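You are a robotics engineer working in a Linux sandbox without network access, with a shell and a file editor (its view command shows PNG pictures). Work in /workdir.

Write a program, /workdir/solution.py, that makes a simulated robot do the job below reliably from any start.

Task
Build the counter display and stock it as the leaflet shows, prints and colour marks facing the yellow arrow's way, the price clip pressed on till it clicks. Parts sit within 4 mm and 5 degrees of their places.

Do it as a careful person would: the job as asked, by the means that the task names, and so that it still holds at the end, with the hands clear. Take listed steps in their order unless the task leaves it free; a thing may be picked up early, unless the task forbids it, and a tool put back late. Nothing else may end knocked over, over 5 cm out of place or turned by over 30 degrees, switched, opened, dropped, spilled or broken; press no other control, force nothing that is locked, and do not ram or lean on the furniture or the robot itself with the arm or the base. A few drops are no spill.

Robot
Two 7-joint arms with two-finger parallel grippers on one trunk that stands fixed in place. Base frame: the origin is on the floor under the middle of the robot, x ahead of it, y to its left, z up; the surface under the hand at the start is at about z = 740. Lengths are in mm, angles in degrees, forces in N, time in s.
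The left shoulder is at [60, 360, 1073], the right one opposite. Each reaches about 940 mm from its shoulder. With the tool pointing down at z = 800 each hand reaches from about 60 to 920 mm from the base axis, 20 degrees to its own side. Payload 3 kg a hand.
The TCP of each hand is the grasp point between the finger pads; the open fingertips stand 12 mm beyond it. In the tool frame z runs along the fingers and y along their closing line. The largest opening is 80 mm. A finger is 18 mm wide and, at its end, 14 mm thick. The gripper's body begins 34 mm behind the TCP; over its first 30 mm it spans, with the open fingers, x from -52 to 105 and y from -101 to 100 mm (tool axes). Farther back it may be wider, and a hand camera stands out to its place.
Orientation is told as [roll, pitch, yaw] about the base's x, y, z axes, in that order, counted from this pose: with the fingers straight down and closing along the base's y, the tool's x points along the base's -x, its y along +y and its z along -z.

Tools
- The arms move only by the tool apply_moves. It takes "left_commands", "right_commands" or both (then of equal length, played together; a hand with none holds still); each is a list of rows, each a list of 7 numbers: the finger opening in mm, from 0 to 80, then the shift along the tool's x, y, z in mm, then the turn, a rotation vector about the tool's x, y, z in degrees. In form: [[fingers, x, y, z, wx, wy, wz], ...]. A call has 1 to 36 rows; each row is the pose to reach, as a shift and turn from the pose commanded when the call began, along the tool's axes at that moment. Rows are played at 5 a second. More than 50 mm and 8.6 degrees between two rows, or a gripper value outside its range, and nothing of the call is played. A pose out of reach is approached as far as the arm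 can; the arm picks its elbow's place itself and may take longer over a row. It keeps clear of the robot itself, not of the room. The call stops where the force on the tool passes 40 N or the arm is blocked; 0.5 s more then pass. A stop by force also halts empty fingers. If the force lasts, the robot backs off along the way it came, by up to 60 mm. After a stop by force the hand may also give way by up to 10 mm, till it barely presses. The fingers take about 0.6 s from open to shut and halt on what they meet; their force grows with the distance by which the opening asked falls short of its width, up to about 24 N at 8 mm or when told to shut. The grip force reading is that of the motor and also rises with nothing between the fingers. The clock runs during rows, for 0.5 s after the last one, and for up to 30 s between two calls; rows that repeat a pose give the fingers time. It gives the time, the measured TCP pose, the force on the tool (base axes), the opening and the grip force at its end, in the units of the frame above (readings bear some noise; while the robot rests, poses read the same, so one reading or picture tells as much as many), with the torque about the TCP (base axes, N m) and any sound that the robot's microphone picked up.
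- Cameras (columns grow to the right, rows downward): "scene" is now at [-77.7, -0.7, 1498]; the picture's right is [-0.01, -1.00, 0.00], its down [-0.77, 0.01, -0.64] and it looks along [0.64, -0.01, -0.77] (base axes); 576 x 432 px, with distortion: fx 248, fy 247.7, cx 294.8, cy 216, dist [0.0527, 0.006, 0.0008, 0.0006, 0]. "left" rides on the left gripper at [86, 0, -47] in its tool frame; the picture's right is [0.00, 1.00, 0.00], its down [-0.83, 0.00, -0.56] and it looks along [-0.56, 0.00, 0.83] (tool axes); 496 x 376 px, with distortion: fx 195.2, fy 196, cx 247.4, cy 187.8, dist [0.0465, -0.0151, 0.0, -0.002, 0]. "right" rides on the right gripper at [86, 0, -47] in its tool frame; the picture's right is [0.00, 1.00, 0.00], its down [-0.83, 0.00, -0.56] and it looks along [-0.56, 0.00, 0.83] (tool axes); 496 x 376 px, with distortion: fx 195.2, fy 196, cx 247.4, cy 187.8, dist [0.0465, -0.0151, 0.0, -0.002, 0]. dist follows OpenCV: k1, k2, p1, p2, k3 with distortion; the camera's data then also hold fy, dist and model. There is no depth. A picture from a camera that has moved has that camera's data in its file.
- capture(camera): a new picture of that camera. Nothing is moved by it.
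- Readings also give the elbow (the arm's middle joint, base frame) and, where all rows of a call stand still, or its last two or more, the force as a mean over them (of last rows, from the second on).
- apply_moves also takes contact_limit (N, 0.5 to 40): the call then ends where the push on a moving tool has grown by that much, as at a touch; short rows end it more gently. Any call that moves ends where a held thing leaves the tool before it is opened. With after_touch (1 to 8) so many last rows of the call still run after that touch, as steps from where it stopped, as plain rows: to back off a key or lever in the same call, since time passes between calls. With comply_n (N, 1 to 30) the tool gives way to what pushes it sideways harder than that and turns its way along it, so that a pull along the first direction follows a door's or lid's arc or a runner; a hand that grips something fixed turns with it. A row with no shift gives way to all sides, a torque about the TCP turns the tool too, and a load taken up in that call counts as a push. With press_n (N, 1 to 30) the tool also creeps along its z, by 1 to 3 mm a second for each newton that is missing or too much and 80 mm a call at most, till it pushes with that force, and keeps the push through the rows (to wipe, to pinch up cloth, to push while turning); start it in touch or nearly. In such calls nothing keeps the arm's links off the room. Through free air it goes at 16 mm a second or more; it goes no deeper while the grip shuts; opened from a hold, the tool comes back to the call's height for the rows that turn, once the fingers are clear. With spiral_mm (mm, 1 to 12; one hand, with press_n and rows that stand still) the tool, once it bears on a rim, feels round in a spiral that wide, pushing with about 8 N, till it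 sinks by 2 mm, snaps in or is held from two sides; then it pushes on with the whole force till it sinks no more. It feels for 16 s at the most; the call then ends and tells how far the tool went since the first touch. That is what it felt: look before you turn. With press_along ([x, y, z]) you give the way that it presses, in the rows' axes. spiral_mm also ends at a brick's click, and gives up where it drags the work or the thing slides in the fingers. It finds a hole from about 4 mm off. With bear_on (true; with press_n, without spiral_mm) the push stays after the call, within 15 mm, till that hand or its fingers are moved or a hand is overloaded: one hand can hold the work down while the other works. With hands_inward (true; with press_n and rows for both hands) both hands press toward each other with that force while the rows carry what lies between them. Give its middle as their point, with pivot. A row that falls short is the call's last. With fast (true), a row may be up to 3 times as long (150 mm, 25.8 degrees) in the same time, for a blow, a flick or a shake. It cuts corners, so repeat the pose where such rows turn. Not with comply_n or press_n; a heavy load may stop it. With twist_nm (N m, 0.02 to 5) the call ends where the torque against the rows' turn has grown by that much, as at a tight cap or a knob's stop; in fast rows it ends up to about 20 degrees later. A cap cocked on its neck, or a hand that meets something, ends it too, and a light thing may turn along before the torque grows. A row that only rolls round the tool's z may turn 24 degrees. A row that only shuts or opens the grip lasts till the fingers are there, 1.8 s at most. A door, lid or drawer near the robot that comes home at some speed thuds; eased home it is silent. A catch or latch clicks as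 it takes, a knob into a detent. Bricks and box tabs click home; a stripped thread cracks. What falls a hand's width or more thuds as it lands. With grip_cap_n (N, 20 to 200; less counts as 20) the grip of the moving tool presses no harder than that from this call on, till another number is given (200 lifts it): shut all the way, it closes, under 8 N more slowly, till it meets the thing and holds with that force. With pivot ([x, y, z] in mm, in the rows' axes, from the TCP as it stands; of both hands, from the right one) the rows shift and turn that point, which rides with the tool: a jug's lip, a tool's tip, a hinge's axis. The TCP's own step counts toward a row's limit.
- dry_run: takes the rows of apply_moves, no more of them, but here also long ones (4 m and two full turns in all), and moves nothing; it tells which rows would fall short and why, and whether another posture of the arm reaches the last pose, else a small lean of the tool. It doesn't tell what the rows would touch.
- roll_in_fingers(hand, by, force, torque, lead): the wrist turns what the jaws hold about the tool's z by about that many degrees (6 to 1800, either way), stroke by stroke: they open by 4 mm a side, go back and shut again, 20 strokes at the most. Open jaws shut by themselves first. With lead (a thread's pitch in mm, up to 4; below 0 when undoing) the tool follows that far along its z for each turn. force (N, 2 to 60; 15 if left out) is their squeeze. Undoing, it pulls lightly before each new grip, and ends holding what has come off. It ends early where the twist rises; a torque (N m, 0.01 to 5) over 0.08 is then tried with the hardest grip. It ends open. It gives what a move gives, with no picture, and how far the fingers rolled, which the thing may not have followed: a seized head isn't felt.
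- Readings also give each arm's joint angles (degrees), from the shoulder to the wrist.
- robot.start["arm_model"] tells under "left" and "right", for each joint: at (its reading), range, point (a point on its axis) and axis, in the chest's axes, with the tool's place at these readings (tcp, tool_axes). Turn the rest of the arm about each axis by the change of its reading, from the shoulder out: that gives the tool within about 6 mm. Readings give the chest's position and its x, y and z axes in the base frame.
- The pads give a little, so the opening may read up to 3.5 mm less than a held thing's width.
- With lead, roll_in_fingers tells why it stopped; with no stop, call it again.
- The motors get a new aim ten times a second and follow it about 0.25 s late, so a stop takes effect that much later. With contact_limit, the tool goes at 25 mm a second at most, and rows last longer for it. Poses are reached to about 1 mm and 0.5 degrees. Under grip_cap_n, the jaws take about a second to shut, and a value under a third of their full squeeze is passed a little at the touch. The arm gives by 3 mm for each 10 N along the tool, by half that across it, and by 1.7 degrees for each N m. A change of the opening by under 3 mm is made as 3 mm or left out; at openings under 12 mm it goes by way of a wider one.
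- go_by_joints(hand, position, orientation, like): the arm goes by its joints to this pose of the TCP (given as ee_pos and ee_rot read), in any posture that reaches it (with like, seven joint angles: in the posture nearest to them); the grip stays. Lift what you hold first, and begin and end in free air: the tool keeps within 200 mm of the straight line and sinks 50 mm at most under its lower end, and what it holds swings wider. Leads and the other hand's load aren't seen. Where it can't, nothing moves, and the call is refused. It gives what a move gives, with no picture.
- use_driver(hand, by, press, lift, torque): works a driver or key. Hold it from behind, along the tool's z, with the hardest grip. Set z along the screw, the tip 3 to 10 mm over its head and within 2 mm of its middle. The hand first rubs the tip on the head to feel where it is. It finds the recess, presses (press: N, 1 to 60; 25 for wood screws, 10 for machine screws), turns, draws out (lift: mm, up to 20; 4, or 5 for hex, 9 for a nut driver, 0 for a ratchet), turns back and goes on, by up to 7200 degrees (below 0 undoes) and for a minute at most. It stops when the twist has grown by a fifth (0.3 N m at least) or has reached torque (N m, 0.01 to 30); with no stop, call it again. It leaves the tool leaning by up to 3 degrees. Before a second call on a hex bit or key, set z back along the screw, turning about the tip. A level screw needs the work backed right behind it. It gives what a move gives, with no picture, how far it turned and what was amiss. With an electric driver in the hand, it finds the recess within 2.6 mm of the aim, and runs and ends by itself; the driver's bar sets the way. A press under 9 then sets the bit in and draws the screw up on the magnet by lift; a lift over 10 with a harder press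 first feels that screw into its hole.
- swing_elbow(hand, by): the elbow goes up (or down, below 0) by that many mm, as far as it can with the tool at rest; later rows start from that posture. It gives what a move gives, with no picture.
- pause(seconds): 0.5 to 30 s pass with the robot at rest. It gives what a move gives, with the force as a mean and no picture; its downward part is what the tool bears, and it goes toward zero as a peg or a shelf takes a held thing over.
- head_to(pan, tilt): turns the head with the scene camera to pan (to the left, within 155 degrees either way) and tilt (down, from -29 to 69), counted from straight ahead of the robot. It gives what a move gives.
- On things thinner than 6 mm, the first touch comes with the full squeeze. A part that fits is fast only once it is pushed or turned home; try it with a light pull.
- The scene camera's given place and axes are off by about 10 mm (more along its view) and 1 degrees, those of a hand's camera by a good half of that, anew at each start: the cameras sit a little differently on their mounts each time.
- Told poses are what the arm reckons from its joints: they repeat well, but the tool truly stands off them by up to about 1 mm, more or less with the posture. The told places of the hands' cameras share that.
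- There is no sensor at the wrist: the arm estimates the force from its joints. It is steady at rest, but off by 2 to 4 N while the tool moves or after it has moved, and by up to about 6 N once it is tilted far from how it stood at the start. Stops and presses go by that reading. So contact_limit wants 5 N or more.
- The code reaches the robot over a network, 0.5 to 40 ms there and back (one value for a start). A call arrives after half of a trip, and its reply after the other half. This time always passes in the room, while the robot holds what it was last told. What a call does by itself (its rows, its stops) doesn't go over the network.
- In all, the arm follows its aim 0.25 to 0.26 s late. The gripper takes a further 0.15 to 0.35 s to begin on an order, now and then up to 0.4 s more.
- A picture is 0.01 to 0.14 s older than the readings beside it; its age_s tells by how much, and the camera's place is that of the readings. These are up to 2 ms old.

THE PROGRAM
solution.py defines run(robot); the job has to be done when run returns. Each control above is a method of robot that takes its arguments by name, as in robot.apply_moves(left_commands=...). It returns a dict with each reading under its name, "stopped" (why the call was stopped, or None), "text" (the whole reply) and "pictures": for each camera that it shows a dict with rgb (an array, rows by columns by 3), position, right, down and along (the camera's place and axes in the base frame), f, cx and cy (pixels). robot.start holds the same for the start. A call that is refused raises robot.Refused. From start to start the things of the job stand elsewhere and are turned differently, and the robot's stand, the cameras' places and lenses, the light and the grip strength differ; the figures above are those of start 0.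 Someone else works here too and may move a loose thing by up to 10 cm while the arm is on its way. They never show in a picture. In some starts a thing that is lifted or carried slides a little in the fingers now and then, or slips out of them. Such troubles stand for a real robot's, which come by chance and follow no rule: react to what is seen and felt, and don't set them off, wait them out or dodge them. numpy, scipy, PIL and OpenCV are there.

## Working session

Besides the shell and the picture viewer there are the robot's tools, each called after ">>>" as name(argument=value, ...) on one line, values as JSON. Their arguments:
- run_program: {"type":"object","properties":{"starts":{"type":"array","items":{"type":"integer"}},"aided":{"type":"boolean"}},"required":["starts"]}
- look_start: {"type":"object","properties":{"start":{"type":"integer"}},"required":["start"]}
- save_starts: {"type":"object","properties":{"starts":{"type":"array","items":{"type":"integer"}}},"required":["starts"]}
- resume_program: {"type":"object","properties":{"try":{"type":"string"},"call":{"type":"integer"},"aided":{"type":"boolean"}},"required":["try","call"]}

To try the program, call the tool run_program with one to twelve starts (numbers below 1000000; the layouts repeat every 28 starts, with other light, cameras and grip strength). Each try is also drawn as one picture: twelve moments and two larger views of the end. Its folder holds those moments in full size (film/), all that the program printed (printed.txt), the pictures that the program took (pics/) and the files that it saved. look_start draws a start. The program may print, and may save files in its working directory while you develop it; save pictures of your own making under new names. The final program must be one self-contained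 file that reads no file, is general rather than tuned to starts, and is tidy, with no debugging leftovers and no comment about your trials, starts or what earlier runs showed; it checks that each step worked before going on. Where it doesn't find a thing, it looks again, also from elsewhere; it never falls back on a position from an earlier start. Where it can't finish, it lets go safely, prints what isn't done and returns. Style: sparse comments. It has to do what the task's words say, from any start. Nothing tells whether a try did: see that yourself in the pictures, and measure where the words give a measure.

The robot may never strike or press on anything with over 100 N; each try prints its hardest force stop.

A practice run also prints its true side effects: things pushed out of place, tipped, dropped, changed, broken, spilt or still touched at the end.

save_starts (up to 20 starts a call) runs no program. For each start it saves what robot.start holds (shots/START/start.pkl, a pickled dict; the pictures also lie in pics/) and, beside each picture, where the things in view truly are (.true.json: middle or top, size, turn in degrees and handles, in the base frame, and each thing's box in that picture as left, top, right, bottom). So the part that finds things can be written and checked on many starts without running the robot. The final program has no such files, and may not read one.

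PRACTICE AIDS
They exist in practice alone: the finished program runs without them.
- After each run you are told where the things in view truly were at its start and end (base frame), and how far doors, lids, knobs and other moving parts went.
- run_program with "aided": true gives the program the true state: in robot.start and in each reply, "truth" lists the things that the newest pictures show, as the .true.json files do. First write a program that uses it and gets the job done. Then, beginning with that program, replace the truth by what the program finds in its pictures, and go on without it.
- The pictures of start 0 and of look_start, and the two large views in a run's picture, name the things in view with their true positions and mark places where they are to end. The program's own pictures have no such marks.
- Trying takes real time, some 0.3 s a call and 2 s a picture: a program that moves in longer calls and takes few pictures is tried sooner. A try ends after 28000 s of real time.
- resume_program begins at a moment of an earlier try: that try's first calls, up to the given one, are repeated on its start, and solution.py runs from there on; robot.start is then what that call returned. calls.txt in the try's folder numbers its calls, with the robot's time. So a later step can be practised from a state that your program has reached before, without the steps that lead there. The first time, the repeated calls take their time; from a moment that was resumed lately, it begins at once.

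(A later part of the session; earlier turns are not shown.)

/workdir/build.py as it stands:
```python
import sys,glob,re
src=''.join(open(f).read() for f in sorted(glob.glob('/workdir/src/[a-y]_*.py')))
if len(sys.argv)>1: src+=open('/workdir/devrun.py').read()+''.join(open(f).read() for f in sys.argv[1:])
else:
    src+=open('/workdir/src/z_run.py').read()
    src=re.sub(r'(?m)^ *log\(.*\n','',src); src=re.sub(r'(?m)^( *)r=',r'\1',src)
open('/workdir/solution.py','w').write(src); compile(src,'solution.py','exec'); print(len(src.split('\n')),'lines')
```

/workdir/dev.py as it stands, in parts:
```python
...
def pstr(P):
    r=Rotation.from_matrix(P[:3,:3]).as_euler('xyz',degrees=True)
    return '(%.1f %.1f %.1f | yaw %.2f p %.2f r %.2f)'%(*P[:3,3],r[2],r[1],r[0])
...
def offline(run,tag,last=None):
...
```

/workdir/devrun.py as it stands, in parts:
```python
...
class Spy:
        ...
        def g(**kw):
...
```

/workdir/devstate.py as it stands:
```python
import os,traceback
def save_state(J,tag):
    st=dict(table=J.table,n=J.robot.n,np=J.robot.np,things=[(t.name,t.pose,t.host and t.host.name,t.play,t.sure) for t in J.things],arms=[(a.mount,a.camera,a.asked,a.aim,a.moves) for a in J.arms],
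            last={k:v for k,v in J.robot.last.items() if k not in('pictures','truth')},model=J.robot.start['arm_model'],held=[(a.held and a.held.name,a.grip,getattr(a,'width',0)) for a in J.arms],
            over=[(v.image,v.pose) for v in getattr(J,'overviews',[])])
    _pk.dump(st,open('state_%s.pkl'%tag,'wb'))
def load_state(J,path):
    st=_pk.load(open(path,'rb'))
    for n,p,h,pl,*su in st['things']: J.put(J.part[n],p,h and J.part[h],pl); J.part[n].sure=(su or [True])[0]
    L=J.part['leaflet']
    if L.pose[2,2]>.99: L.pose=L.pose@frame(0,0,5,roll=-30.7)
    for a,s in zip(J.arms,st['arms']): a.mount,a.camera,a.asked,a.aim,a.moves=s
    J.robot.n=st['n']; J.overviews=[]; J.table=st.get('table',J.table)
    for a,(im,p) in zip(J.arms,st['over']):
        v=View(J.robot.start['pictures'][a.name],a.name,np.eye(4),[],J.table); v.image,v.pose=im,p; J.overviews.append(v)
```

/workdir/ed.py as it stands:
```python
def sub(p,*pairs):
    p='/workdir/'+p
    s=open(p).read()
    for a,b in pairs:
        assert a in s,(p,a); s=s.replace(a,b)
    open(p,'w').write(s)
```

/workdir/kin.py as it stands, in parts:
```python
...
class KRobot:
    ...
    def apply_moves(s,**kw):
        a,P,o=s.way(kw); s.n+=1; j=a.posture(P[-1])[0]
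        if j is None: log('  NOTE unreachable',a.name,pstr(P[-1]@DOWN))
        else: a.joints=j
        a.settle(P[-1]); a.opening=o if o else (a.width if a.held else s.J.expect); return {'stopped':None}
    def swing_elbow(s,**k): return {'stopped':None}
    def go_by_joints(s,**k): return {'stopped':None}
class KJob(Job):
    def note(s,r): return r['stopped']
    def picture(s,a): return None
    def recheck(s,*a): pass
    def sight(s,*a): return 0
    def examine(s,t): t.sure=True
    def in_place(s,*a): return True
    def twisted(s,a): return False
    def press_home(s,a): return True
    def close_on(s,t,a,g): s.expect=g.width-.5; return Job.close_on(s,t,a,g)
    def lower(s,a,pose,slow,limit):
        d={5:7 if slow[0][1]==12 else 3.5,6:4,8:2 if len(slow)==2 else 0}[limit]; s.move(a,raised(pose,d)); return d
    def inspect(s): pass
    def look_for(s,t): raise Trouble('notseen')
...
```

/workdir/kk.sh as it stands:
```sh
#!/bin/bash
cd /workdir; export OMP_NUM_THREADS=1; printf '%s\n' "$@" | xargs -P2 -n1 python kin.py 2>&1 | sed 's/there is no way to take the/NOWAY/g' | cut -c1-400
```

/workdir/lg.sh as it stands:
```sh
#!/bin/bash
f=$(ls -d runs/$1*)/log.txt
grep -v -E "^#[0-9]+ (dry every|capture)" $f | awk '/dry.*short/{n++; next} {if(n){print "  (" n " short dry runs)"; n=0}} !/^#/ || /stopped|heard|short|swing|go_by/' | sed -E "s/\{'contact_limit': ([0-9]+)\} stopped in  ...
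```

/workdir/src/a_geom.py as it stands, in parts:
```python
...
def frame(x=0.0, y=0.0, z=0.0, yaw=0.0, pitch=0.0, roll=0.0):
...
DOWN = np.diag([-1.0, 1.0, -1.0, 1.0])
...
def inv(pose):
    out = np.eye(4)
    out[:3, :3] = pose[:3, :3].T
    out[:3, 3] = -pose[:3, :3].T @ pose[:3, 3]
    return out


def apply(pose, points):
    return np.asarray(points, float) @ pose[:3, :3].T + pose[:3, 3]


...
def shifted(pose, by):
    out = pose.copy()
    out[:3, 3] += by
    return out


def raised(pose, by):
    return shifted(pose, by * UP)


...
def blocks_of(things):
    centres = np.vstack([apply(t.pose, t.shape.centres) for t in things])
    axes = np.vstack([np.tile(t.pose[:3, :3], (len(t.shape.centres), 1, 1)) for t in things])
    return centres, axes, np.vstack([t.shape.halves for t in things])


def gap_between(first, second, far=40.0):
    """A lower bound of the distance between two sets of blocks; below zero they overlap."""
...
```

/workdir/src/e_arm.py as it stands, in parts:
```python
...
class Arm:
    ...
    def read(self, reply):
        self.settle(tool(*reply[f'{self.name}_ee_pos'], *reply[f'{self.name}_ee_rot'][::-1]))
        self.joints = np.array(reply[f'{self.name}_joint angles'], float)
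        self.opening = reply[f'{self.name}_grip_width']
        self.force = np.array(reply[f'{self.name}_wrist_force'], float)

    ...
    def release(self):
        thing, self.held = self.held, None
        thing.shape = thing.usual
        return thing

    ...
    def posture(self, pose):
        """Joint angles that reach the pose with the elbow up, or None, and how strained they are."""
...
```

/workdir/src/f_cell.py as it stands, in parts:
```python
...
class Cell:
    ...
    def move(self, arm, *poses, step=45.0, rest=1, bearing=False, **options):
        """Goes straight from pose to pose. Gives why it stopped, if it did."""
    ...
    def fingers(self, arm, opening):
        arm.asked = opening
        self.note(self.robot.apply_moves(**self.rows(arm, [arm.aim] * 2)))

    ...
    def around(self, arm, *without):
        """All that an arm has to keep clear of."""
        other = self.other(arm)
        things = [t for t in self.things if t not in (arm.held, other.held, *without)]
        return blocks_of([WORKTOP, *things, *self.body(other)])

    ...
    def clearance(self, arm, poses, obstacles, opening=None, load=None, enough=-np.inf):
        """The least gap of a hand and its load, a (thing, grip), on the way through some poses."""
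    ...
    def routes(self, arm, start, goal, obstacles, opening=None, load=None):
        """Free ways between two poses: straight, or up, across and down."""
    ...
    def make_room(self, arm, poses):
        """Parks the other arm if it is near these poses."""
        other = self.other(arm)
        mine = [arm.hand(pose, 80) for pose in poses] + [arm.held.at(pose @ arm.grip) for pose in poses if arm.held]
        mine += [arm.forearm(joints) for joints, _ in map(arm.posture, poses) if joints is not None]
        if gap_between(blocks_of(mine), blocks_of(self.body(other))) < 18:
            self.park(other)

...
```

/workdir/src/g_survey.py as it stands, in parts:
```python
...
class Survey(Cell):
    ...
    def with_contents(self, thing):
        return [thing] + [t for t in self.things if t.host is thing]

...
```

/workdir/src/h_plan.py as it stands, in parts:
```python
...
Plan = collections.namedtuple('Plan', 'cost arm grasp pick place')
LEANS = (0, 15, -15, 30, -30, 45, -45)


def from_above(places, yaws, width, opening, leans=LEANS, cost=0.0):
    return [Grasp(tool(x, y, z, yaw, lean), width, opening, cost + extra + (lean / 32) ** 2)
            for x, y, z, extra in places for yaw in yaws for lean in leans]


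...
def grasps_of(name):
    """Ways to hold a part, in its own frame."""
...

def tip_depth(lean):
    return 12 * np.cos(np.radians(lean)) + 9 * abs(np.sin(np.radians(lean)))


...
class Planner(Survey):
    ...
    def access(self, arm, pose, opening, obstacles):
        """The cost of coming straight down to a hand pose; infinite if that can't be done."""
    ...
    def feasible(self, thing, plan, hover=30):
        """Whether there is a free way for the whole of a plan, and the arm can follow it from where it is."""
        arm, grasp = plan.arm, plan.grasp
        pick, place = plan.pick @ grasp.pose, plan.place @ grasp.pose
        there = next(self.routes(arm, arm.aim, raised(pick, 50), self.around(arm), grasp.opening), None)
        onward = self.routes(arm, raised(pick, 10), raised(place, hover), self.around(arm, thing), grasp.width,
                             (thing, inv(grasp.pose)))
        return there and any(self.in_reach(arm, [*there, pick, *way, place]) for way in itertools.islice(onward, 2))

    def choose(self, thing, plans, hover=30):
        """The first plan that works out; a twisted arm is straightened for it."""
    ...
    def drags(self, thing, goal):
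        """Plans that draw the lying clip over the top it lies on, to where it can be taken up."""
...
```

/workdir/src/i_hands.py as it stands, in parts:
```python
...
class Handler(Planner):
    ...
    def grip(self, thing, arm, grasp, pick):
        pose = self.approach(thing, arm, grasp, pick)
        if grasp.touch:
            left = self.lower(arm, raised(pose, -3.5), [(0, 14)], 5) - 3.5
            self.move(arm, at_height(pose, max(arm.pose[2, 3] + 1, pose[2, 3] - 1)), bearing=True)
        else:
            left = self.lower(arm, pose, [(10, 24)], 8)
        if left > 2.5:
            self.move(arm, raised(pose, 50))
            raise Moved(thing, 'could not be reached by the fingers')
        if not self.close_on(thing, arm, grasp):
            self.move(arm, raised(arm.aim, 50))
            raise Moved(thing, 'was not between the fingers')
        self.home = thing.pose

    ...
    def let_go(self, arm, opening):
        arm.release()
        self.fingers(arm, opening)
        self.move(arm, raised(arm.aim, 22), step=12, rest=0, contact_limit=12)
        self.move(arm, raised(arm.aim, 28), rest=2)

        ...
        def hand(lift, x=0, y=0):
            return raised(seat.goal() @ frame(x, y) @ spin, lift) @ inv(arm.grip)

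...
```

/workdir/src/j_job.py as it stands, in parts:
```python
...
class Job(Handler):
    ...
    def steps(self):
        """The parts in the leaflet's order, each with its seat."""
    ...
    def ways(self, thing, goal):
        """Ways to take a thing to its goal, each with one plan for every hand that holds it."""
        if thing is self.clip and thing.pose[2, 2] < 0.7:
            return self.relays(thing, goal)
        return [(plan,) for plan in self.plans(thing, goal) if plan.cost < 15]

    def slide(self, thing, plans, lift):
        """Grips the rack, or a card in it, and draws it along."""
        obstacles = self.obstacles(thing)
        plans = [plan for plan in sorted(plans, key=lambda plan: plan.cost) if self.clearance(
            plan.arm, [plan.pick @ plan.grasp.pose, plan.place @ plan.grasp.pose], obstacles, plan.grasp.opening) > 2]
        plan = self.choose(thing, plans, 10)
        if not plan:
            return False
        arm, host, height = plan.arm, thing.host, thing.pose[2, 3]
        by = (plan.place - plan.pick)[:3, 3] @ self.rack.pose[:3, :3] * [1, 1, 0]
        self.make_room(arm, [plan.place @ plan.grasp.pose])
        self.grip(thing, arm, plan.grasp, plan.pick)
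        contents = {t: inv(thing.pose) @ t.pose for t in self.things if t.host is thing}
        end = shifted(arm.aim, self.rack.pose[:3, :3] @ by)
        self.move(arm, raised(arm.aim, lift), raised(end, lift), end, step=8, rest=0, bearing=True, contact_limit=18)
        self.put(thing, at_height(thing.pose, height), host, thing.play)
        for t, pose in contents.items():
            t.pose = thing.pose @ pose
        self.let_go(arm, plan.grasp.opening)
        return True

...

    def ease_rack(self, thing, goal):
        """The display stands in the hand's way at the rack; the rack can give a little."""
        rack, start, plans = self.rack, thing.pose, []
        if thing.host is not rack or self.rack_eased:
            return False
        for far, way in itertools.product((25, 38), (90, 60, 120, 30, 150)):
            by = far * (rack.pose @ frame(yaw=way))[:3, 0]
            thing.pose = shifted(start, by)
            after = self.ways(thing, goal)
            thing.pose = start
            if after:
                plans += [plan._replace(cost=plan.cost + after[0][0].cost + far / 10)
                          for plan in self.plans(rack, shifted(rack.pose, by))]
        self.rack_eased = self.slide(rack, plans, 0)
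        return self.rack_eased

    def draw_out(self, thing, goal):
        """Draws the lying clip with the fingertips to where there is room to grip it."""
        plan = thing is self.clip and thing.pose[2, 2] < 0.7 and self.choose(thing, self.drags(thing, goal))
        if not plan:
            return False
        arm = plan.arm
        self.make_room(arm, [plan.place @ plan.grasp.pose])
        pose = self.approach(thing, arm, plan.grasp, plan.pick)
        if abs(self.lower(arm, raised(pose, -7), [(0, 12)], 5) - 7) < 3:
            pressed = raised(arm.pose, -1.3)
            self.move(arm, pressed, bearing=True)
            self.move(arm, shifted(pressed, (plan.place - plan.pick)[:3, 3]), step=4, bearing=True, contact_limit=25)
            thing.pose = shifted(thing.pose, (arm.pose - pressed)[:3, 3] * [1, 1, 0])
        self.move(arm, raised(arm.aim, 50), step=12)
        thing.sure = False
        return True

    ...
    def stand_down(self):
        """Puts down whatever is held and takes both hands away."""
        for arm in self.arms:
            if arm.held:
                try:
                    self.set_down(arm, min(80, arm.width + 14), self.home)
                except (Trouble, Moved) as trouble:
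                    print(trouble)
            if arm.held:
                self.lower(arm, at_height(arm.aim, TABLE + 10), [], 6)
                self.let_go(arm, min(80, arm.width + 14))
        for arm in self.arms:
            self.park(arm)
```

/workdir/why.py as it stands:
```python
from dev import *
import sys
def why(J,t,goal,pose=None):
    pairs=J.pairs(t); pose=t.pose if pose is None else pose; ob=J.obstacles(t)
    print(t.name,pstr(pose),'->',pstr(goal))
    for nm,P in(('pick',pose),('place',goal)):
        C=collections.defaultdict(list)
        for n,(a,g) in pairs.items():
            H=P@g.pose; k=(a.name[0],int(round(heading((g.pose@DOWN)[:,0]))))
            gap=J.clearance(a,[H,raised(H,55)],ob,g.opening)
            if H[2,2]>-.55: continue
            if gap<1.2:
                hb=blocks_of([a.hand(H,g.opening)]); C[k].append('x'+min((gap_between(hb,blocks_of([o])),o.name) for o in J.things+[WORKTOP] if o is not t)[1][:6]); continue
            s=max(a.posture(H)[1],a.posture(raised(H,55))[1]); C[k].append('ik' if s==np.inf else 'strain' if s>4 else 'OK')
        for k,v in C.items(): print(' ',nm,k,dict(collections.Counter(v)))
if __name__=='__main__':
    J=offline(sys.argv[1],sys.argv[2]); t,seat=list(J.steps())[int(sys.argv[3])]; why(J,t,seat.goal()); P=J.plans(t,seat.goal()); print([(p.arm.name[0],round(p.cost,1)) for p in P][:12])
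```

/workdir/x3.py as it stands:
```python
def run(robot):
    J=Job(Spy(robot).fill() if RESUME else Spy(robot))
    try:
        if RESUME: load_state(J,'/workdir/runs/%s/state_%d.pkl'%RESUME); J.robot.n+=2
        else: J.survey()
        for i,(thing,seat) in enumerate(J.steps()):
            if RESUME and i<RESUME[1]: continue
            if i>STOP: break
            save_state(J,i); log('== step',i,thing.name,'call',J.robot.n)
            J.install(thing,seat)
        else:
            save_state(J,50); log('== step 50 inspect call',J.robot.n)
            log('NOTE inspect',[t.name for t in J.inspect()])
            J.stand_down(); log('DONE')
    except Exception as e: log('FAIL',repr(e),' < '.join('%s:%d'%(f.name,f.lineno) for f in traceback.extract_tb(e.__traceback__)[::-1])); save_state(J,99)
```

```bash
cd /workdir; python - <<'E'
from ed import sub
sub('src/h_plan.py',
("def tip_depth(lean):",'''def pushing_grasps(way):
    """Ways to set the shut fingers before one end of the header."""
    return from_above([(-way * (137 + PUSH_GAP), 0, 98, 4)], (90, -90), 0, 0)


def tip_depth(lean):'''),
("LEANS = (0, 15, -15, 30, -30, 45, -45)\n","LEANS = (0, 15, -15, 30, -30, 45, -45)\nPUSH_GAP = 7.0\n"))
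s=open('src/j_job.py').read()
a=s.index("    def slide(self"); b=s.index("    def ease_rack")
s=s[:a]+'''    def slide(self, thing, plans):
        """Moves the rack, or a card along its slot, by gripping or by pushing it."""
        obstacles = self.obstacles(thing)
        plans = [plan for plan in sorted(plans, key=lambda plan: plan.cost) if self.clearance(
            plan.arm, [plan.pick @ plan.grasp.pose, plan.place @ plan.grasp.pose], obstacles, plan.grasp.opening) > 2]
        plan = self.choose(thing, plans, 10)
        if not plan:
            return False
        arm, host = plan.arm, thing.host
        by = (plan.place - plan.pick)[:3, 3] @ self.rack.pose[:3, :3] * [1, 1, 0]
        self.make_room(arm, [plan.place @ plan.grasp.pose])
        self.grip(thing, arm, plan.grasp, plan.pick)
        by, start = self.rack.pose[:3, :3] @ by, arm.aim
        things = {t: t.pose for t in self.with_contents(thing)}
        slack = 0 if arm.held else PUSH_GAP * by / np.linalg.norm(by)
        lift = 2 if host and arm.held else 0
        end = shifted(start, by + slack)
        self.move(arm, raised(start, lift), raised(end, lift), end, step=5, rest=0, bearing=True, contact_limit=18)
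        gone = (arm.pose - start)[:3, 3] * [1, 1, 0] - slack
        self.move(arm, shifted(arm.aim, -0.5 * slack), bearing=True)
        self.let_go(arm, plan.grasp.opening)
        thing.host = host
        for t, pose in things.items():
            t.pose = shifted(pose, gone)
        return True

    def slide_header(self, thing, goal):
        """The header stands in the hand's way in the rack; it can slide along its slot."""
        header, start = self.header, self.header.pose
        if header not in self.things or header.host is not self.rack or thing is header:
            return False
        now, plans = apply(inv(self.rack.pose), start[:3, 3])[0], []
        for x in (-100, 100, -80, 80):
            header.pose = end = self.rack.pose @ frame(x)
            after = self.ways(thing, goal) if abs(x - now) > 15 else []
            header.pose = start
            if after:
                plans += [plan._replace(cost=plan.cost + after[0][0].cost)
                          for plan in self.plans(header, end, grasps_of('header') + pushing_grasps(np.sign(x - now)))]
        return self.slide(header, plans)

'''+s[b:]
s=s.replace("self.slide(rack, plans, 0)","self.slide(rack, plans)")
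open('src/j_job.py','w').write(s)
sub('src/i_hands.py',("        if not self.close_on(thing, arm, grasp):\n            self.move(arm, raised(arm.aim, 50))","        if grasp.width and not self.close_on(thing, arm, grasp):\n            self.move(arm, raised(arm.aim, 50))"),
("""        arm.release()
        self.fingers(arm, opening)
        self.move(arm, raised(arm.aim, 22)""","""        if arm.held:
            arm.release()
            self.fingers(arm, opening)
        self.move(arm, raised(arm.aim, 22)"""))
sub('kin.py',("a.opening=o if o else (a.width if a.held else s.J.expect)","a.opening=o if o else (a.width if a.held else s.J.expect)"),
("s.expect=g.width-.5; return Job.close_on(s,t,a,g)","s.expect=g.width-.5; r=Job.close_on(s,t,a,g); s.expect=0; return r"),("class KJob(Job):\n","class KJob(Job):\n    expect=0\n"))
E
./kk.sh 026_start7 025_start9 026_start23 026_start14; cat > t21.py <<'E'
from why import *
import kin
J=offline('026_start6',99); t,seat=list(J.steps())[-1]
for n in('base','rack','topper'): print(n,pstr(J.part[n].pose))
P=t.pose
for by in((0,0,0),(0,38,0),(-27,27,0),(27,27,0),(0,60,0)):
    t.pose=shifted(P,np.array(by)); why(J,t,seat.goal())
E
python t21.py | grep -v place
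```

```text
025_start9 !!clip:NOWAY clip(fetch<install) l4 l1 Hl8+l4 r2 r1 r23+r1 r3 l2 l2 r4 r2 l2 l4+r2 l3 r7+r2 l3 l3 62s
026_start7 Hl15+r3?u l2 l0 l5 l4 r1 r23+r1 r2 l1 l2 l4 r3 !!yellow serum:notseen(look_for<fetch<install) l4+r2 l4 r7+r3 l3 l6+l2 67s
026_start23 Hl15+l3?u l2 l1 l4 r2 r1 l2 l4 r1 l2 l3 r2 r2 l5 l3 r4 l4 r3 51s
026_start14 Hl12+l6 l1 l1 Hl6+l4 r2 r2 r22+r1 r2 r1 r1 r3 r2 r6 l6 l3+r2 r2 l2 l2 57s
base (552.0 56.5 740.0 | yaw -7.73 p 0.00 r 0.00)
rack (591.7 332.6 749.0 | yaw 0.62 p 0.00 r 0.00)
topper (513.4 241.6 784.9 | yaw 0.15 p -0.12 r 1.14)
topper (513.4 241.6 784.9 | yaw 0.15 p -0.12 r 1.14) -> (637.5 123.3 988.9 | yaw -8.02 p 0.30 r 0.68)
  pick ('l', 0) {'xheader': 4, 'xnear w': 4, 'xbrace': 6}
  pick ('l', 180) {'xheader': 4, 'xnear w': 4, 'xbrace': 6}
  pick ('r', 0) {'xheader': 4, 'xnear w': 4, 'xbrace': 6}
  pick ('r', 180) {'xheader': 4, 'xnear w': 4, 'xbrace': 6}
topper (513.4 279.6 784.9 | yaw 0.15 p -0.12 r 1.14) -> (637.5 123.3 988.9 | yaw -8.02 p 0.30 r 0.68)
  pick ('l', 0) {'OK': 10, 'ik': 2, 'xnear w': 2}
  pick ('l', 180) {'OK': 9, 'ik': 2, 'xnear w': 2, 'xrack': 1}
  pick ('r', 0) {'OK': 6, 'ik': 6, 'xnear w': 2}
  pick ('r', 180) {'OK': 6, 'ik': 5, 'xnear w': 2, 'xrack': 1}
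topper (486.4 268.6 784.9 | yaw 0.15 p -0.12 r 1.14) -> (637.5 123.3 988.9 | yaw -8.02 p 0.30 r 0.68)
  pick ('l', 0) {'xbrace': 10, 'xnear w': 3, 'OK': 1}
  pick ('l', 180) {'xbrace': 10, 'xnear w': 3, 'OK': 1}
  pick ('r', 0) {'xbrace': 10, 'xnear w': 3, 'ik': 1}
  pick ('r', 180) {'xbrace': 10, 'xnear w': 3, 'ik': 1}
topper (540.4 268.6 784.9 | yaw 0.15 p -0.12 r 1.14) -> (637.5 123.3 988.9 | yaw -8.02 p 0.30 r 0.68)
  pick ('l', 0) {'OK': 8, 'xnear w': 2, 'xbrace': 4}
  pick ('l', 180) {'OK': 6, 'xnear w': 2, 'xbrace': 4, 'xrack': 2}
  pick ('r', 0) {'OK': 2, 'ik': 6, 'xnear w': 2, 'xbrace': 4}
  pick ('r', 180) {'OK': 2, 'xnear w': 2, 'ik': 4, 'xbrace': 4, 'xrack': 2}
topper (513.4 301.6 784.9 | yaw 0.15 p -0.12 r 1.14) -> (637.5 123.3 988.9 | yaw -8.02 p 0.30 r 0.68)
  pick ('l', 0) {'OK': 10, 'ik': 4}
  pick ('l', 180) {'OK': 9, 'ik': 4, 'xrack': 1}
  pick ('r', 0) {'OK': 8, 'ik': 6}
  pick ('r', 180) {'OK': 8, 'ik': 5, 'xrack': 1}
```

```bash
cd /workdir; cat > t21.py <<'E'
from why import *
J=offline('026_start6',99); t,seat=list(J.steps())[-1]
print(t.host, J.rack.name); why(J,J.rack,shifted(J.rack.pose,np.array([0,38,0])))
for r in('025_start9','026_start7'):
  J=offline(r,0); home=J.rack.pose; ob=J.obstacles(J.header)
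  for g in pushing_grasps(-1):
    a=J.left; c=J.clearance(a,[P@g.pose for P in(home,home@frame(-100))],ob,0)
    if c>0: print(pstr(g.pose@DOWN),np.round(c,1),[J.access(a,P@g.pose,0,ob) for P in(home,home@frame(-100))])
E
python t21.py
```

```text
<dev.Part object at 0x7fa1ee21bed0> rack
rack (591.7 332.6 749.0 | yaw 0.62 p 0.00 r 0.00) -> (591.7 370.6 749.0 | yaw 0.62 p 0.00 r 0.00)
  pick ('l', 90) {'xtopper': 2, 'OK': 10}
  pick ('l', -90) {'OK': 12}
  pick ('r', 90) {'xtopper': 2, 'ik': 10}
  pick ('r', -90) {'ik': 12}
  place ('l', 90) {'OK': 12}
  place ('l', -90) {'OK': 12}
  place ('r', 90) {'ik': 12}
  place ('r', -90) {'ik': 12}
(144.0 0.0 98.0 | yaw 90.00 p -30.00 r 0.00) 9.9 [np.float64(2.540334640174418), inf]
(144.0 0.0 98.0 | yaw 90.00 p -45.00 r 0.00) 18.7 [np.float64(2.388116558873291), np.float64(3.6049785536236434)]
(144.0 0.0 98.0 | yaw 90.00 p -30.00 r 0.00) 10.0 [np.float64(2.5395111166246673), np.float64(3.435398955384975)]
(144.0 0.0 98.0 | yaw 90.00 p -45.00 r 0.00) 18.7 [np.float64(2.3356329290603375), np.float64(3.5410110214014923)]
```

```bash
cd /workdir; cat > t21.py <<'E'
from why import *
for r in('025_start9',):
  J=offline(r,0); home=J.rack.pose; ob=J.obstacles(J.header)
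  for g in pushing_grasps(-1)[7:]:
    a=J.left; print(pstr(g.pose@DOWN),[min((round(float(gap_between(blocks_of([a.hand(home@frame(x)@g.pose,0)]),blocks_of([o]))),1),o.name) for o in J.things if o is not J.header) for x in(0,-50,-100)],[round(a.posture(home@frame(x)@g.pose)[1],1) for x in(0,-100)])
  print([(p.arm.name,p.cost) for p in J.plans(J.header,home@frame(-100),pushing_grasps(-1))])
E
python t21.py
```

```text
(144.0 0.0 98.0 | yaw -90.00 p 0.00 r 0.00) [(5.9, 'near wing'), (2.0, 'far wing'), (-1.6, 'far wing')] [0.2, 1.4]
(144.0 0.0 98.0 | yaw -90.00 p 15.00 r 0.00) [(20.3, 'near wing'), (2.0, 'far wing'), (-8.8, 'far wing')] [0.2, 1.2]
(144.0 0.0 98.0 | yaw -90.00 p -15.00 r 0.00) [(-21.6, 'near wing'), (-21.6, 'near wing'), (-21.6, 'near wing')] [0.2, 1.1]
(144.0 0.0 98.0 | yaw -90.00 p 30.00 r 0.00) [(30.8, 'near wing'), (2.0, 'far wing'), (-8.8, 'near wing')] [0.3, 0.9]
(144.0 0.0 98.0 | yaw -90.00 p -30.00 r 0.00) [(-24.8, 'near wing'), (-24.8, 'near wing'), (-24.8, 'near wing')] [0.3, 0.9]
(144.0 0.0 98.0 | yaw -90.00 p 45.00 r 0.00) [(35.1, 'near wing'), (2.0, 'near wing'), (-1.1, 'near wing')] [0.3, 0.7]
(144.0 0.0 98.0 | yaw -90.00 p -45.00 r -0.00) [(-30.0, 'near wing'), (-31.2, 'far wing'), (-31.2, 'far wing')] [0.3, 0.6]
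[('right', np.float64(9.384619206888669)), ('right', np.float64(10.901323009716556)), ('left', np.float64(11.97524465390537))]
```

```bash
cd /workdir; python - <<'E'
from ed import sub
sub('src/h_plan.py',
("""        onward = self.routes(arm, raised(pick, 10), raised(place, hover), self.around(arm, thing), grasp.width,
                             (thing, inv(grasp.pose)))
""","""        onward = self.routes(arm, raised(pick, 10), raised(place, hover), self.around(arm, thing), grasp.width,
                             (thing, inv(grasp.pose))) if hover else [[]]
"""),
('''and the arm can follow it from where it is."""''','''and the arm can follow it. Without hover the thing slides."""'''))
sub('src/j_job.py',("self.choose(thing, plans, 10)","self.choose(thing, plans, 0)"),("self.choose(thing, self.drags(thing, goal))","self.choose(thing, self.drags(thing, goal), 0)"))
E
./kk.sh 025_start9 026_start6;  python build.py cfg.py devstate.py x3.py
```

```text
026_start6 Hl7+l6 l1 l0 Hl4+l3 r2 r0 r22+r1 r3 r1 r1 r1 r1 r1 r3 r2 r3 l1 l5+l1 62s
025_start9 Hl17+l6 l4 l1 Hl8+l4 r2 r1 r23+r1 r3 l2 l2 r4 r2 l2 l4+r2 l3 r7+r2 l3 l3 63s
2321 lines
```

>>> run_program(starts=[7,9,23,10,14,3])

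```text
start 7: the program ran to its end; ended at 1054 s after 667 calls; force stops 0; side effects: none; picture: runs/028_start7/film.png
truly, at the start (base frame, mm): display base middle [351.0, 92.0, 758.0], turned -83.0 degrees; stepped wing middle [395.0, 478.0, 849.0], turned -92.0 degrees; stepped wing middle [394.0, 443.0, 849.0], turned -92.0 degrees; back brace middle [391.0, 373.0, 777.0], turned -2.0 degrees; header card middle [392.0, 408.0, 799.0], turned -2.0 degrees; round topper middle [309.0, 321.0, 785.0], turned -2.0 degrees; lip balm tier middle [453.0, -203.0, 762.0], turned -89.0 degrees; lip balm carton middle [259.0, -204.0, 785.0], turned -89.0 degrees; lip balm carton middle [258.0, -92.0, 785.0], turned -89.0 degrees; lip balm carton middle [288.0, -384.0, 776.0], turned -46.0 degrees; serum tier middle [519.0, -202.0, 762.0], turned -89.0 degrees; serum bottle middle [259.0, -260.0, 788.0], turned -89.0 degrees; serum bottle middle [317.0, -237.0, 788.0], turned -89.0 degrees; serum bottle middle [258.0, -148.0, 788.0], turned -89.0 degrees; cream tier middle [387.0, -203.0, 762.0], turned -89.0 degrees; cream carton middle [387.0, -389.0, 782.0], turned -130.0 degrees
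truly, at the end (base frame, mm): display base middle [352.0, 91.0, 758.0], turned -84.0 degrees; stepped wing middle [377.0, -18.0, 844.0], turned -84.0 degrees; stepped wing middle [353.0, 204.0, 844.0], turned -84.0 degrees; header card middle [428.0, 99.0, 942.0], turned -84.0 degrees; round topper middle [436.0, 24.0, 990.0], turned -84.0 degrees; lip balm tier middle [297.0, 85.0, 793.0], turned -83.0 degrees; lip balm carton middle [289.0, 150.0, 822.0], turned -83.0 degrees; lip balm carton middle [297.0, 85.0, 822.0], turned -84.0 degrees; lip balm carton middle [305.0, 19.0, 822.0], turned -83.0 degrees; serum tier middle [346.0, 90.0, 829.0], turned -84.0 degrees; serum bottle middle [340.0, 156.0, 861.0], turned -127.0 degrees; serum bottle middle [347.0, 90.0, 861.0], turned -70.0 degrees; serum bottle middle [353.0, 24.0, 861.0], turned -161.0 degrees; cream tier middle [395.0, 97.0, 865.0], turned -84.0 degrees; cream carton middle [388.0, 162.0, 900.0], turned -84.0 degrees; cream carton middle [395.0, 96.0, 900.0], turned -84.0 degrees

start 9: the program ran to its end; ended at 362 s after 236 calls; force stops 0; side effects: none; picture: runs/028_start9/film.png
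truly, at the start (base frame, mm): display base middle [423.0, 36.0, 758.0], turned 13.0 degrees; stepped wing middle [375.0, 415.0, 849.0], turned -95.0 degrees; stepped wing middle [372.0, 381.0, 849.0], turned -95.0 degrees; back brace middle [366.0, 311.0, 777.0], turned -5.0 degrees; header card middle [369.0, 346.0, 799.0], turned -5.0 degrees; round topper middle [282.0, 262.0, 785.0], turned -5.0 degrees; lip balm tier middle [462.0, -260.0, 762.0], turned -90.0 degrees; lip balm carton middle [268.0, -260.0, 785.0], turned -90.0 degrees; lip balm carton middle [268.0, -148.0, 785.0], turned -90.0 degrees; lip balm carton middle [300.0, -463.0, 751.0], turned 13.0 degrees; serum tier middle [528.0, -260.0, 762.0], turned -90.0 degrees; serum bottle middle [268.0, -316.0, 788.0], turned -90.0 degrees; serum bottle middle [326.0, -293.0, 788.0], turned -90.0 degrees; serum bottle middle [268.0, -204.0, 788.0], turned -90.0 degrees; cream tier middle [396.0, -260.0, 762.0], turned -90.0 degrees; cream carton middle [326.0, -359.0, 791.0], turned -90.0 degrees
truly, at the end (base frame, mm): display base middle [425.0, 38.0, 758.0], turned 13.0 degrees; stepped wing middle [530.0, 75.0, 844.0], turned 13.0 degrees; stepped wing middle [314.0, 23.0, 844.0], turned 13.0 degrees; back brace middle [366.0, 309.0, 777.0], turned -5.0 degrees; header card middle [286.0, 324.0, 799.0], turned -15.0 degrees; round topper middle [282.0, 262.0, 785.0], turned -5.0 degrees; lip balm tier middle [462.0, -260.0, 762.0], turned -90.0 degrees; lip balm carton middle [268.0, -260.0, 785.0], turned -90.0 degrees; lip balm carton middle [268.0, -148.0, 785.0], turned -90.0 degrees; lip balm carton middle [300.0, -463.0, 751.0], turned 13.0 degrees; serum tier middle [528.0, -260.0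, 762.0], turned -90.0 degrees; serum bottle middle [268.0, -316.0, 788.0], turned -90.0 degrees; serum bottle middle [326.0, -293.0, 788.0], turned -90.0 degrees; serum bottle middle [268.0, -204.0, 788.0], turned -90.0 degrees; cream tier middle [396.0, -260.0, 762.0], turned -90.0 degrees; cream carton middle [326.0, -359.0, 791.0], turned -90.0 degrees
solution.py:1472: UserWarning: Gimbal lock detected. Setting third angle to zero since it is not possible to uniquely determine all angles.
  self.find(thing, evidence, guesses=[hole.pose])
the brace is not where it was; looking for it again

start 23: the program ran to its end; ended at 1086 s after 678 calls; force stops 0; side effects: none; picture: runs/028_start23/film.png
truly, at the start (base frame, mm): display base middle [435.0, 102.0, 758.0], turned -169.0 degrees; stepped wing middle [368.0, 463.0, 849.0], turned -87.0 degrees; stepped wing middle [370.0, 430.0, 849.0], turned -87.0 degrees; back brace middle [373.0, 359.0, 777.0], turned 3.0 degrees; header card middle [371.0, 394.0, 799.0], turned 3.0 degrees; round topper middle [296.0, 300.0, 785.0], turned 3.0 degrees; lip balm tier middle [462.0, -205.0, 762.0], turned -92.0 degrees; lip balm carton middle [268.0, -198.0, 785.0], turned -92.0 degrees; lip balm carton middle [272.0, -86.0, 785.0], turned -92.0 degrees; lip balm carton middle [416.0, -389.0, 776.0], turned -132.0 degrees; serum tier middle [528.0, -207.0, 762.0], turned -92.0 degrees; serum bottle middle [267.0, -254.0, 788.0], turned -92.0 degrees; serum bottle middle [323.0, -294.0, 788.0], turned 16.0 degrees; serum bottle middle [270.0, -142.0, 788.0], turned -92.0 degrees; cream tier middle [396.0, -203.0, 762.0], turned -92.0 degrees; cream carton middle [280.0, -386.0, 782.0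], turned -64.0 degrees
truly, at the end (base frame, mm): display base middle [435.0, 102.0, 758.0], turned -169.0 degrees; stepped wing middle [328.0, 70.0, 844.0], turned -169.0 degrees; stepped wing middle [547.0, 111.0, 844.0], turned -169.0 degrees; back brace middle [453.0, 10.0, 812.0], turned -169.0 degrees; header card middle [449.0, 29.0, 942.0], turned -170.0 degrees; round topper middle [375.0, 15.0, 990.0], turned -169.0 degrees; lip balm tier middle [425.0, 159.0, 793.0], turned -169.0 degrees; lip balm carton middle [489.0, 171.0, 822.0], turned -169.0 degrees; lip balm carton middle [424.0, 158.0, 822.0], turned -169.0 degrees; lip balm carton middle [360.0, 146.0, 822.0], turned -169.0 degrees; serum tier middle [434.0, 111.0, 829.0], turned -170.0 degrees; serum bottle middle [499.0, 124.0, 861.0], turned -55.0 degrees; serum bottle middle [433.0, 112.0, 861.0], turned 112.0 degrees; serum bottle middle [369.0, 100.0, 861.0], turned -49.0 degrees; cream tier middle [442.0, 62.0, 865.0], turned -169.0 degrees; cream carton middle [507.0, 75.0, 900.0], turned -169.0 degrees
the serum tier has left the fingers; looking for it again

start 10: the program ran to its end; ended at 589 s after 350 calls; force stops 0; side effects: none; picture: runs/028_start10/film.png
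truly, at the start (base frame, mm): display base middle [400.0, 140.0, 758.0], turned -90.0 degrees; stepped wing middle [354.0, 520.0, 849.0], turned -80.0 degrees; stepped wing middle [360.0, 484.0, 849.0], turned -80.0 degrees; back brace middle [372.0, 415.0, 777.0], turned 10.0 degrees; header card middle [366.0, 450.0, 799.0], turned 10.0 degrees; round topper middle [302.0, 347.0, 785.0], turned 10.0 degrees; lip balm tier middle [469.0, -149.0, 762.0], turned -90.0 degrees; lip balm carton middle [275.0, -149.0, 785.0], turned -90.0 degrees; lip balm carton middle [275.0, -37.0, 785.0], turned -90.0 degrees; lip balm carton middle [234.0, -314.0, 776.0], turned -45.0 degrees; serum tier middle [535.0, -149.0, 762.0], turned -90.0 degrees; serum bottle middle [275.0, -205.0, 788.0], turned -90.0 degrees; serum bottle middle [333.0, -182.0, 788.0], turned -90.0 degrees; serum bottle middle [275.0, -93.0, 788.0], turned -90.0 degrees; cream tier middle [397.0, -122.0, 762.0], turned 94.0 degrees; cream carton middle [381.0, -334.0, 782.0], turned 160.0 degrees
truly, at the end (base frame, mm): display base middle [403.0, 140.0, 758.0], turned -89.0 degrees; stepped wing middle [418.0, 29.0, 844.0], turned -89.0 degrees; stepped wing middle [415.0, 251.0, 844.0], turned -89.0 degrees; back brace middle [500.0, 141.0, 812.0], turned -89.0 degrees; header card middle [267.0, 433.0, 799.0], turned 10.0 degrees; round topper middle [302.0, 347.0, 785.0], turned 10.0 degrees; lip balm tier middle [347.0, 140.0, 793.0], turned -89.0 degrees; lip balm carton middle [275.0, -149.0, 785.0], turned -90.0 degrees; lip balm carton middle [275.0, -37.0, 785.0], turned -90.0 degrees; lip balm carton middle [234.0, -314.0, 776.0], turned -45.0 degrees; serum tier middle [397.0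, 139.0, 829.0], turned -89.0 degrees; serum bottle middle [275.0, -205.0, 788.0], turned -90.0 degrees; serum bottle middle [333.0, -182.0, 788.0], turned -90.0 degrees; serum bottle middle [275.0, -93.0, 788.0], turned -90.0 degrees; cream tier middle [446.0, 140.0, 865.0], turned -89.0 degrees; cream carton middle [445.0, 205.0, 900.0], turned -88.0 degrees

start 14: the program ran to its end; ended at 1107 s after 687 calls; force stops 0; side effects: none; picture: runs/028_start14/film.png
truly, at the start (base frame, mm): display base middle [387.0, 79.0, 758.0], turned -180.0 degrees; stepped wing middle [455.0, 466.0, 849.0], turned -93.0 degrees; stepped wing middle [452.0, 431.0, 849.0], turned -93.0 degrees; back brace middle [448.0, 361.0, 777.0], turned -3.0 degrees; header card middle [450.0, 396.0, 799.0], turned -3.0 degrees; round topper middle [364.0, 311.0, 785.0], turned -3.0 degrees; lip balm tier middle [512.0, -210.0, 762.0], turned -90.0 degrees; lip balm carton middle [318.0, -210.0, 785.0], turned -90.0 degrees; lip balm carton middle [318.0, -98.0, 785.0], turned -90.0 degrees; lip balm carton middle [432.0, -380.0, 776.0], turned 111.0 degrees; serum tier middle [578.0, -210.0, 762.0], turned -90.0 degrees; serum bottle middle [318.0, -266.0, 788.0], turned -90.0 degrees; serum bottle middle [376.0, -243.0, 788.0], turned -90.0 degrees; serum bottle middle [321.0, -409.0, 754.0], turned -180.0 degrees; cream tier middle [446.0, -210.0, 762.0], turned -90.0 degrees; cream carton middle [376.0, -309.0, 791.0], turned -90.0 degrees
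truly, at the end (base frame, mm): display base middle [384.0, 79.0, 758.0], turned -180.0 degrees; stepped wing middle [273.0, 65.0, 844.0], turned -180.0 degrees; stepped wing middle [495.0, 68.0, 844.0], turned -180.0 degrees; back brace middle [385.0, -16.0, 812.0], turned -179.0 degrees; header card middle [384.0, 4.0, 942.0], turned -179.0 degrees; round topper middle [310.0, 2.0, 990.0], turned -179.0 degrees; lip balm tier middle [384.0, 136.0, 793.0], turned -179.0 degrees; lip balm carton middle [449.0, 137.0, 822.0], turned -179.0 degrees; lip balm carton middle [384.0, 137.0, 822.0], turned -179.0 degrees; lip balm carton middle [317.0, 135.0, 822.0], turned -179.0 degrees; serum tier middle [384.0, 87.0, 829.0], turned -179.0 degrees; serum bottle middle [449.0, 87.0, 861.0], turned -53.0 degrees; serum bottle middle [383.0, 87.0, 861.0], turned -20.0 degrees; serum bottle middle [318.0, 87.0, 861.0], turned -127.0 degrees; cream tier middle [384.0, 38.0, 865.0], turned -179.0 degrees; cream carton middle [449.0, 38.0, 900.0], turned -178.0 degrees

start 3: the program ran to its end; ended at 1115 s after 698 calls; force stops 0; side effects: none; picture: runs/028_start3/film.png
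truly, at the start (base frame, mm): display base middle [432.0, 21.0, 758.0], turned -89.0 degrees; stepped wing middle [416.0, 392.0, 849.0], turned -83.0 degrees; stepped wing middle [420.0, 358.0, 849.0], turned -83.0 degrees; back brace middle [427.0, 288.0, 777.0], turned 7.0 degrees; header card middle [423.0, 323.0, 799.0], turned 7.0 degrees; round topper middle [354.0, 224.0, 785.0], turned 7.0 degrees; lip balm tier middle [512.0, -260.0, 762.0], turned -90.0 degrees; lip balm carton middle [318.0, -260.0, 785.0], turned -90.0 degrees; lip balm carton middle [318.0, -148.0, 785.0], turned -90.0 degrees; lip balm carton middle [364.0, -460.0, 751.0], turned 173.0 degrees; serum tier middle [578.0, -260.0, 762.0], turned -90.0 degrees; serum bottle middle [318.0, -316.0, 788.0], turned -90.0 degrees; serum bottle middle [376.0, -293.0, 788.0], turned -90.0 degrees; serum bottle middle [318.0, -204.0, 788.0], turned -90.0 degrees; cream tier middle [446.0, -260.0, 762.0], turned -90.0 degrees; cream carton middle [289.0, -433.0, 782.0], turned 84.0 degrees
truly, at the end (base frame, mm): display base middle [433.0, 23.0, 758.0], turned -90.0 degrees; stepped wing middle [445.0, -88.0, 844.0], turned -90.0 degrees; stepped wing middle [445.0, 134.0, 844.0], turned -90.0 degrees; back brace middle [528.0, 24.0, 812.0], turned -90.0 degrees; header card middle [508.0, 23.0, 942.0], turned -90.0 degrees; round topper middle [508.0, -52.0, 990.0], turned -90.0 degrees; lip balm tier middle [376.0, 23.0, 793.0], turned -90.0 degrees; lip balm carton middle [376.0, 88.0, 822.0], turned -90.0 degrees; lip balm carton middle [375.0, 23.0, 822.0], turned -90.0 degrees; lip balm carton middle [376.0, -44.0, 822.0], turned -90.0 degrees; serum tier middle [426.0, 23.0,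 829.0], turned -90.0 degrees; serum bottle middle [426.0, 89.0, 861.0], turned -147.0 degrees; serum bottle middle [426.0, 24.0, 861.0], turned 91.0 degrees; serum bottle middle [426.0, -42.0, 861.0], turned -179.0 degrees; cream tier middle [475.0, 24.0, 865.0], turned -90.0 degrees; cream carton middle [475.0, 89.0, 900.0], turned -90.0 degrees
```

```bash
cd /workdir; python an.py 028
```

```text
##### 028_start10
  0 clip @50 | left 2.6
  6 cream tier @272 | set down cream tier left 0.5
  7 pink cream @322 | sits 3 0 0 0 2 0; sits 3 0 0 0 2 1
  8 green cream @350 | FAIL Trouble('there is no way to take the green cream') fetch:2200 < install:2220 < run:2315 t589
##### 028_start14
  2 far wing @125 | sits 0 1 3 1 0 0
  6 cream tier @254 | set down cream tier left 0.1
  10 pink serum @385 | slid -1 1 0 0 -0 0 0.33; sits 1 4 3 2 0 0; slid 2 0 -1 -0 -1 -0 0.28; left 18.2; slid 1 -0 -0 -0 3 0 0.34; sits 0 4 4 2 0 0; slid 3 -0 -2 1 2 0 0.34; slid -3 -0 1 0 -2 0 0.33; sits 1 4 3 3 0 0
  14 green lip balm @539 | set down green lip balm left -1.7
  50 inspect @674 | DONE t1107; sits 0 3 0 0 0 0; sits 0 3 0 3 0 0; NOTE inspect []
##### 028_start23
  5 serum tier @210 | #223 stopped in row 3 (right hand): the held thing left the tool;; MOVED the serum tier has left the fingers
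  6 cream tier @258 | slid 0 -0 3 1 -3 0 0.76
  11 green serum @403 | slid 2 1 -2 0 -6 0 0.34; slid -5 0 3 -0 2 -0 0.40; slid 1 0 -0 0 -0 0 0.32; left 18.5; slid -0 -0 0 -0 0 -0 0.33; left 18.1; slid 3 -0 -2 0 -1 0 0.33; slid -4 0 2 -0 1 -0 0.34; slid 2 0 -1 -0 4 -0 0.37
  16 header @573 | slid -3 -0 -3 0 -0 0 0.57; left 29.2; left 29.4; left 29.3; sits 0 1 3 1 0 0
  50 inspect @664 | DONE t1086; sits 0 3 0 0 0 0; sits 0 3 0 1 0 1; sits 0 3 0 0 0 1; sits 0 3 0 0 0 0; sits 1 3 0 0 0 1; sits 1 3 1 0 0 0; NOTE inspect []
##### 028_start3
  6 cream tier @273 | set down cream tier left -0.4
  14 green lip balm @524 | slid -2 0 1 -0 5 -0 0.67; sits 1 4 0 5 0 0
  15 yellow lip balm @550 | set down yellow lip balm left -0.8; slid -2 -0 2 0 5 0 0.54; sits 1 3 1 4 0 0
  16 header @598 | left 29.0; left 29.0; left 29.9; sits 3 1 1 1 0 0
  17 topper @652 | sits 0 0 3 0 1 0
  50 inspect @685 | DONE t1115; NOTE inspect []
##### 028_start7
  6 cream tier @237 | set down cream tier left 0.8
  13 pink lip balm @454 | set down pink lip balm left -0.2; sits 0 3 0 2 0 0
  15 yellow lip balm @538 | set down yellow lip balm left -2.3; sits 0 3 0 2 0 0
  50 inspect @653 | DONE t1054; sits 0 3 1 3 0 0; NOTE inspect []
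##### 028_start9
  3 brace @162 | FAIL Trouble('the brace is not to be seen') look_for:1541 < install:2231 < run:2315 t362; rechk -2 0 -0 0 0 0 0.11; MOVED the brace is not where it was
```

```bash
cd /workdir; ./lg.sh 028_start9 150 | sed -n '/step 0/,$p' | grep -v "search\|turns" | head -50
```

```text
== step 0 clip call 59
 plan header right 11.5 (144.0 0.0 98.0 | 90.0 -30.0 0.0) of 19
 recheck header 0.64 [-0.9 0.2 0. -0.4 0. 0.1]
 plan clip left 3.7 (12.0 0.0 -2.0 | 0.0 0.0 0.0) of 8
 recheck clip 0.88 [ 0.5 -0. 0.1 0.1 0. -0. ]
 sight clip [ 0.1 0.1 -0.3 0.5 -0.1 0.1] clip 0.67/206 base 0.55/747
#92 apply l t164 n7 [460.3, -66.0, 778.8] [12.9, 0.0, 0.2] w 10.2 F [-0.5, 0.6, 1.3] cl8 STOP row 7
 lowered clip left 2.5
#98 apply l t169 n2 [460.6, -66.3, 777.4] [12.8, 0.0, 0.4] w 10.2 F [-4.0, 4.6, 18.7] heard: snap
 placed clip 0.78/103
 sits clip [0.5 0.3 1. 0. 0.1 0. ]
== step 1 near wing call 103
 plan near wing left 3.5 (0.0 63.5 195.0 | -90.0 0.0 0.0) of 24
 recheck near wing 0.46 [-1.3 -0.6 -0. 0. 0. -0.6]
 sight near wing [ 0.4 0.2 0.4 -0.2 -0.2 -0.1] near wi 0.52/474 base 0.51/1073
 lowered near wing left -0.5
 sight near wing [-1. -0. -0.4 0.3 0.3 0.3] near wi 0.57/361 base 0.56/1227
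 sits near wing [0.7 1. 0.7 0.2 0. 0.3]
 placed near wing 0.47/108
 sits near wing [1.1 1. 0. 0.2 0.1 0.2]
== step 2 far wing call 131
 plan far wing left 1.2 (0.0 63.5 187.0 | -90.0 -15.0 0.0) of 22
 recheck far wing 0.64 [-1.5 0. -0. 0. 0.3 -0.6]
 sight far wing [ 0.7 0.1 -1. 0.2 -0. 0. ] far win 0.52/591 base 0.53/1180
#154 apply l t259 n17 [516.2, 135.9, 930.7] [-76.9, -15.1, 0.1] w 3.6 F [0.6, -1.0, 2.0] cl8 STOP row 17
 lowered far wing left 0.7
 sight far wing [ 0.2 -0.1 0.4 -0.2 -0.1 0. ] far win 0.54/472 base 0.55/980
 sits far wing [0.5 0.3 0.5 0.2 0.1 0. ]
 placed far wing 0.60/134
 sits far wing [1. 0.3 0.2 0. 0. 0.1]
== step 3 brace call 162
 plan brace left 5.5 (55.0 0.0 48.0 | 180.0 0.0 0.0) of 8
 recheck brace 0.11 [-1.7 0.2 -0. 0.4 0. 0.2]
 MOVED the brace is not where it was
FAIL Trouble('the brace is not to be seen') look_for:1541 < install:2231 < run:2315
```

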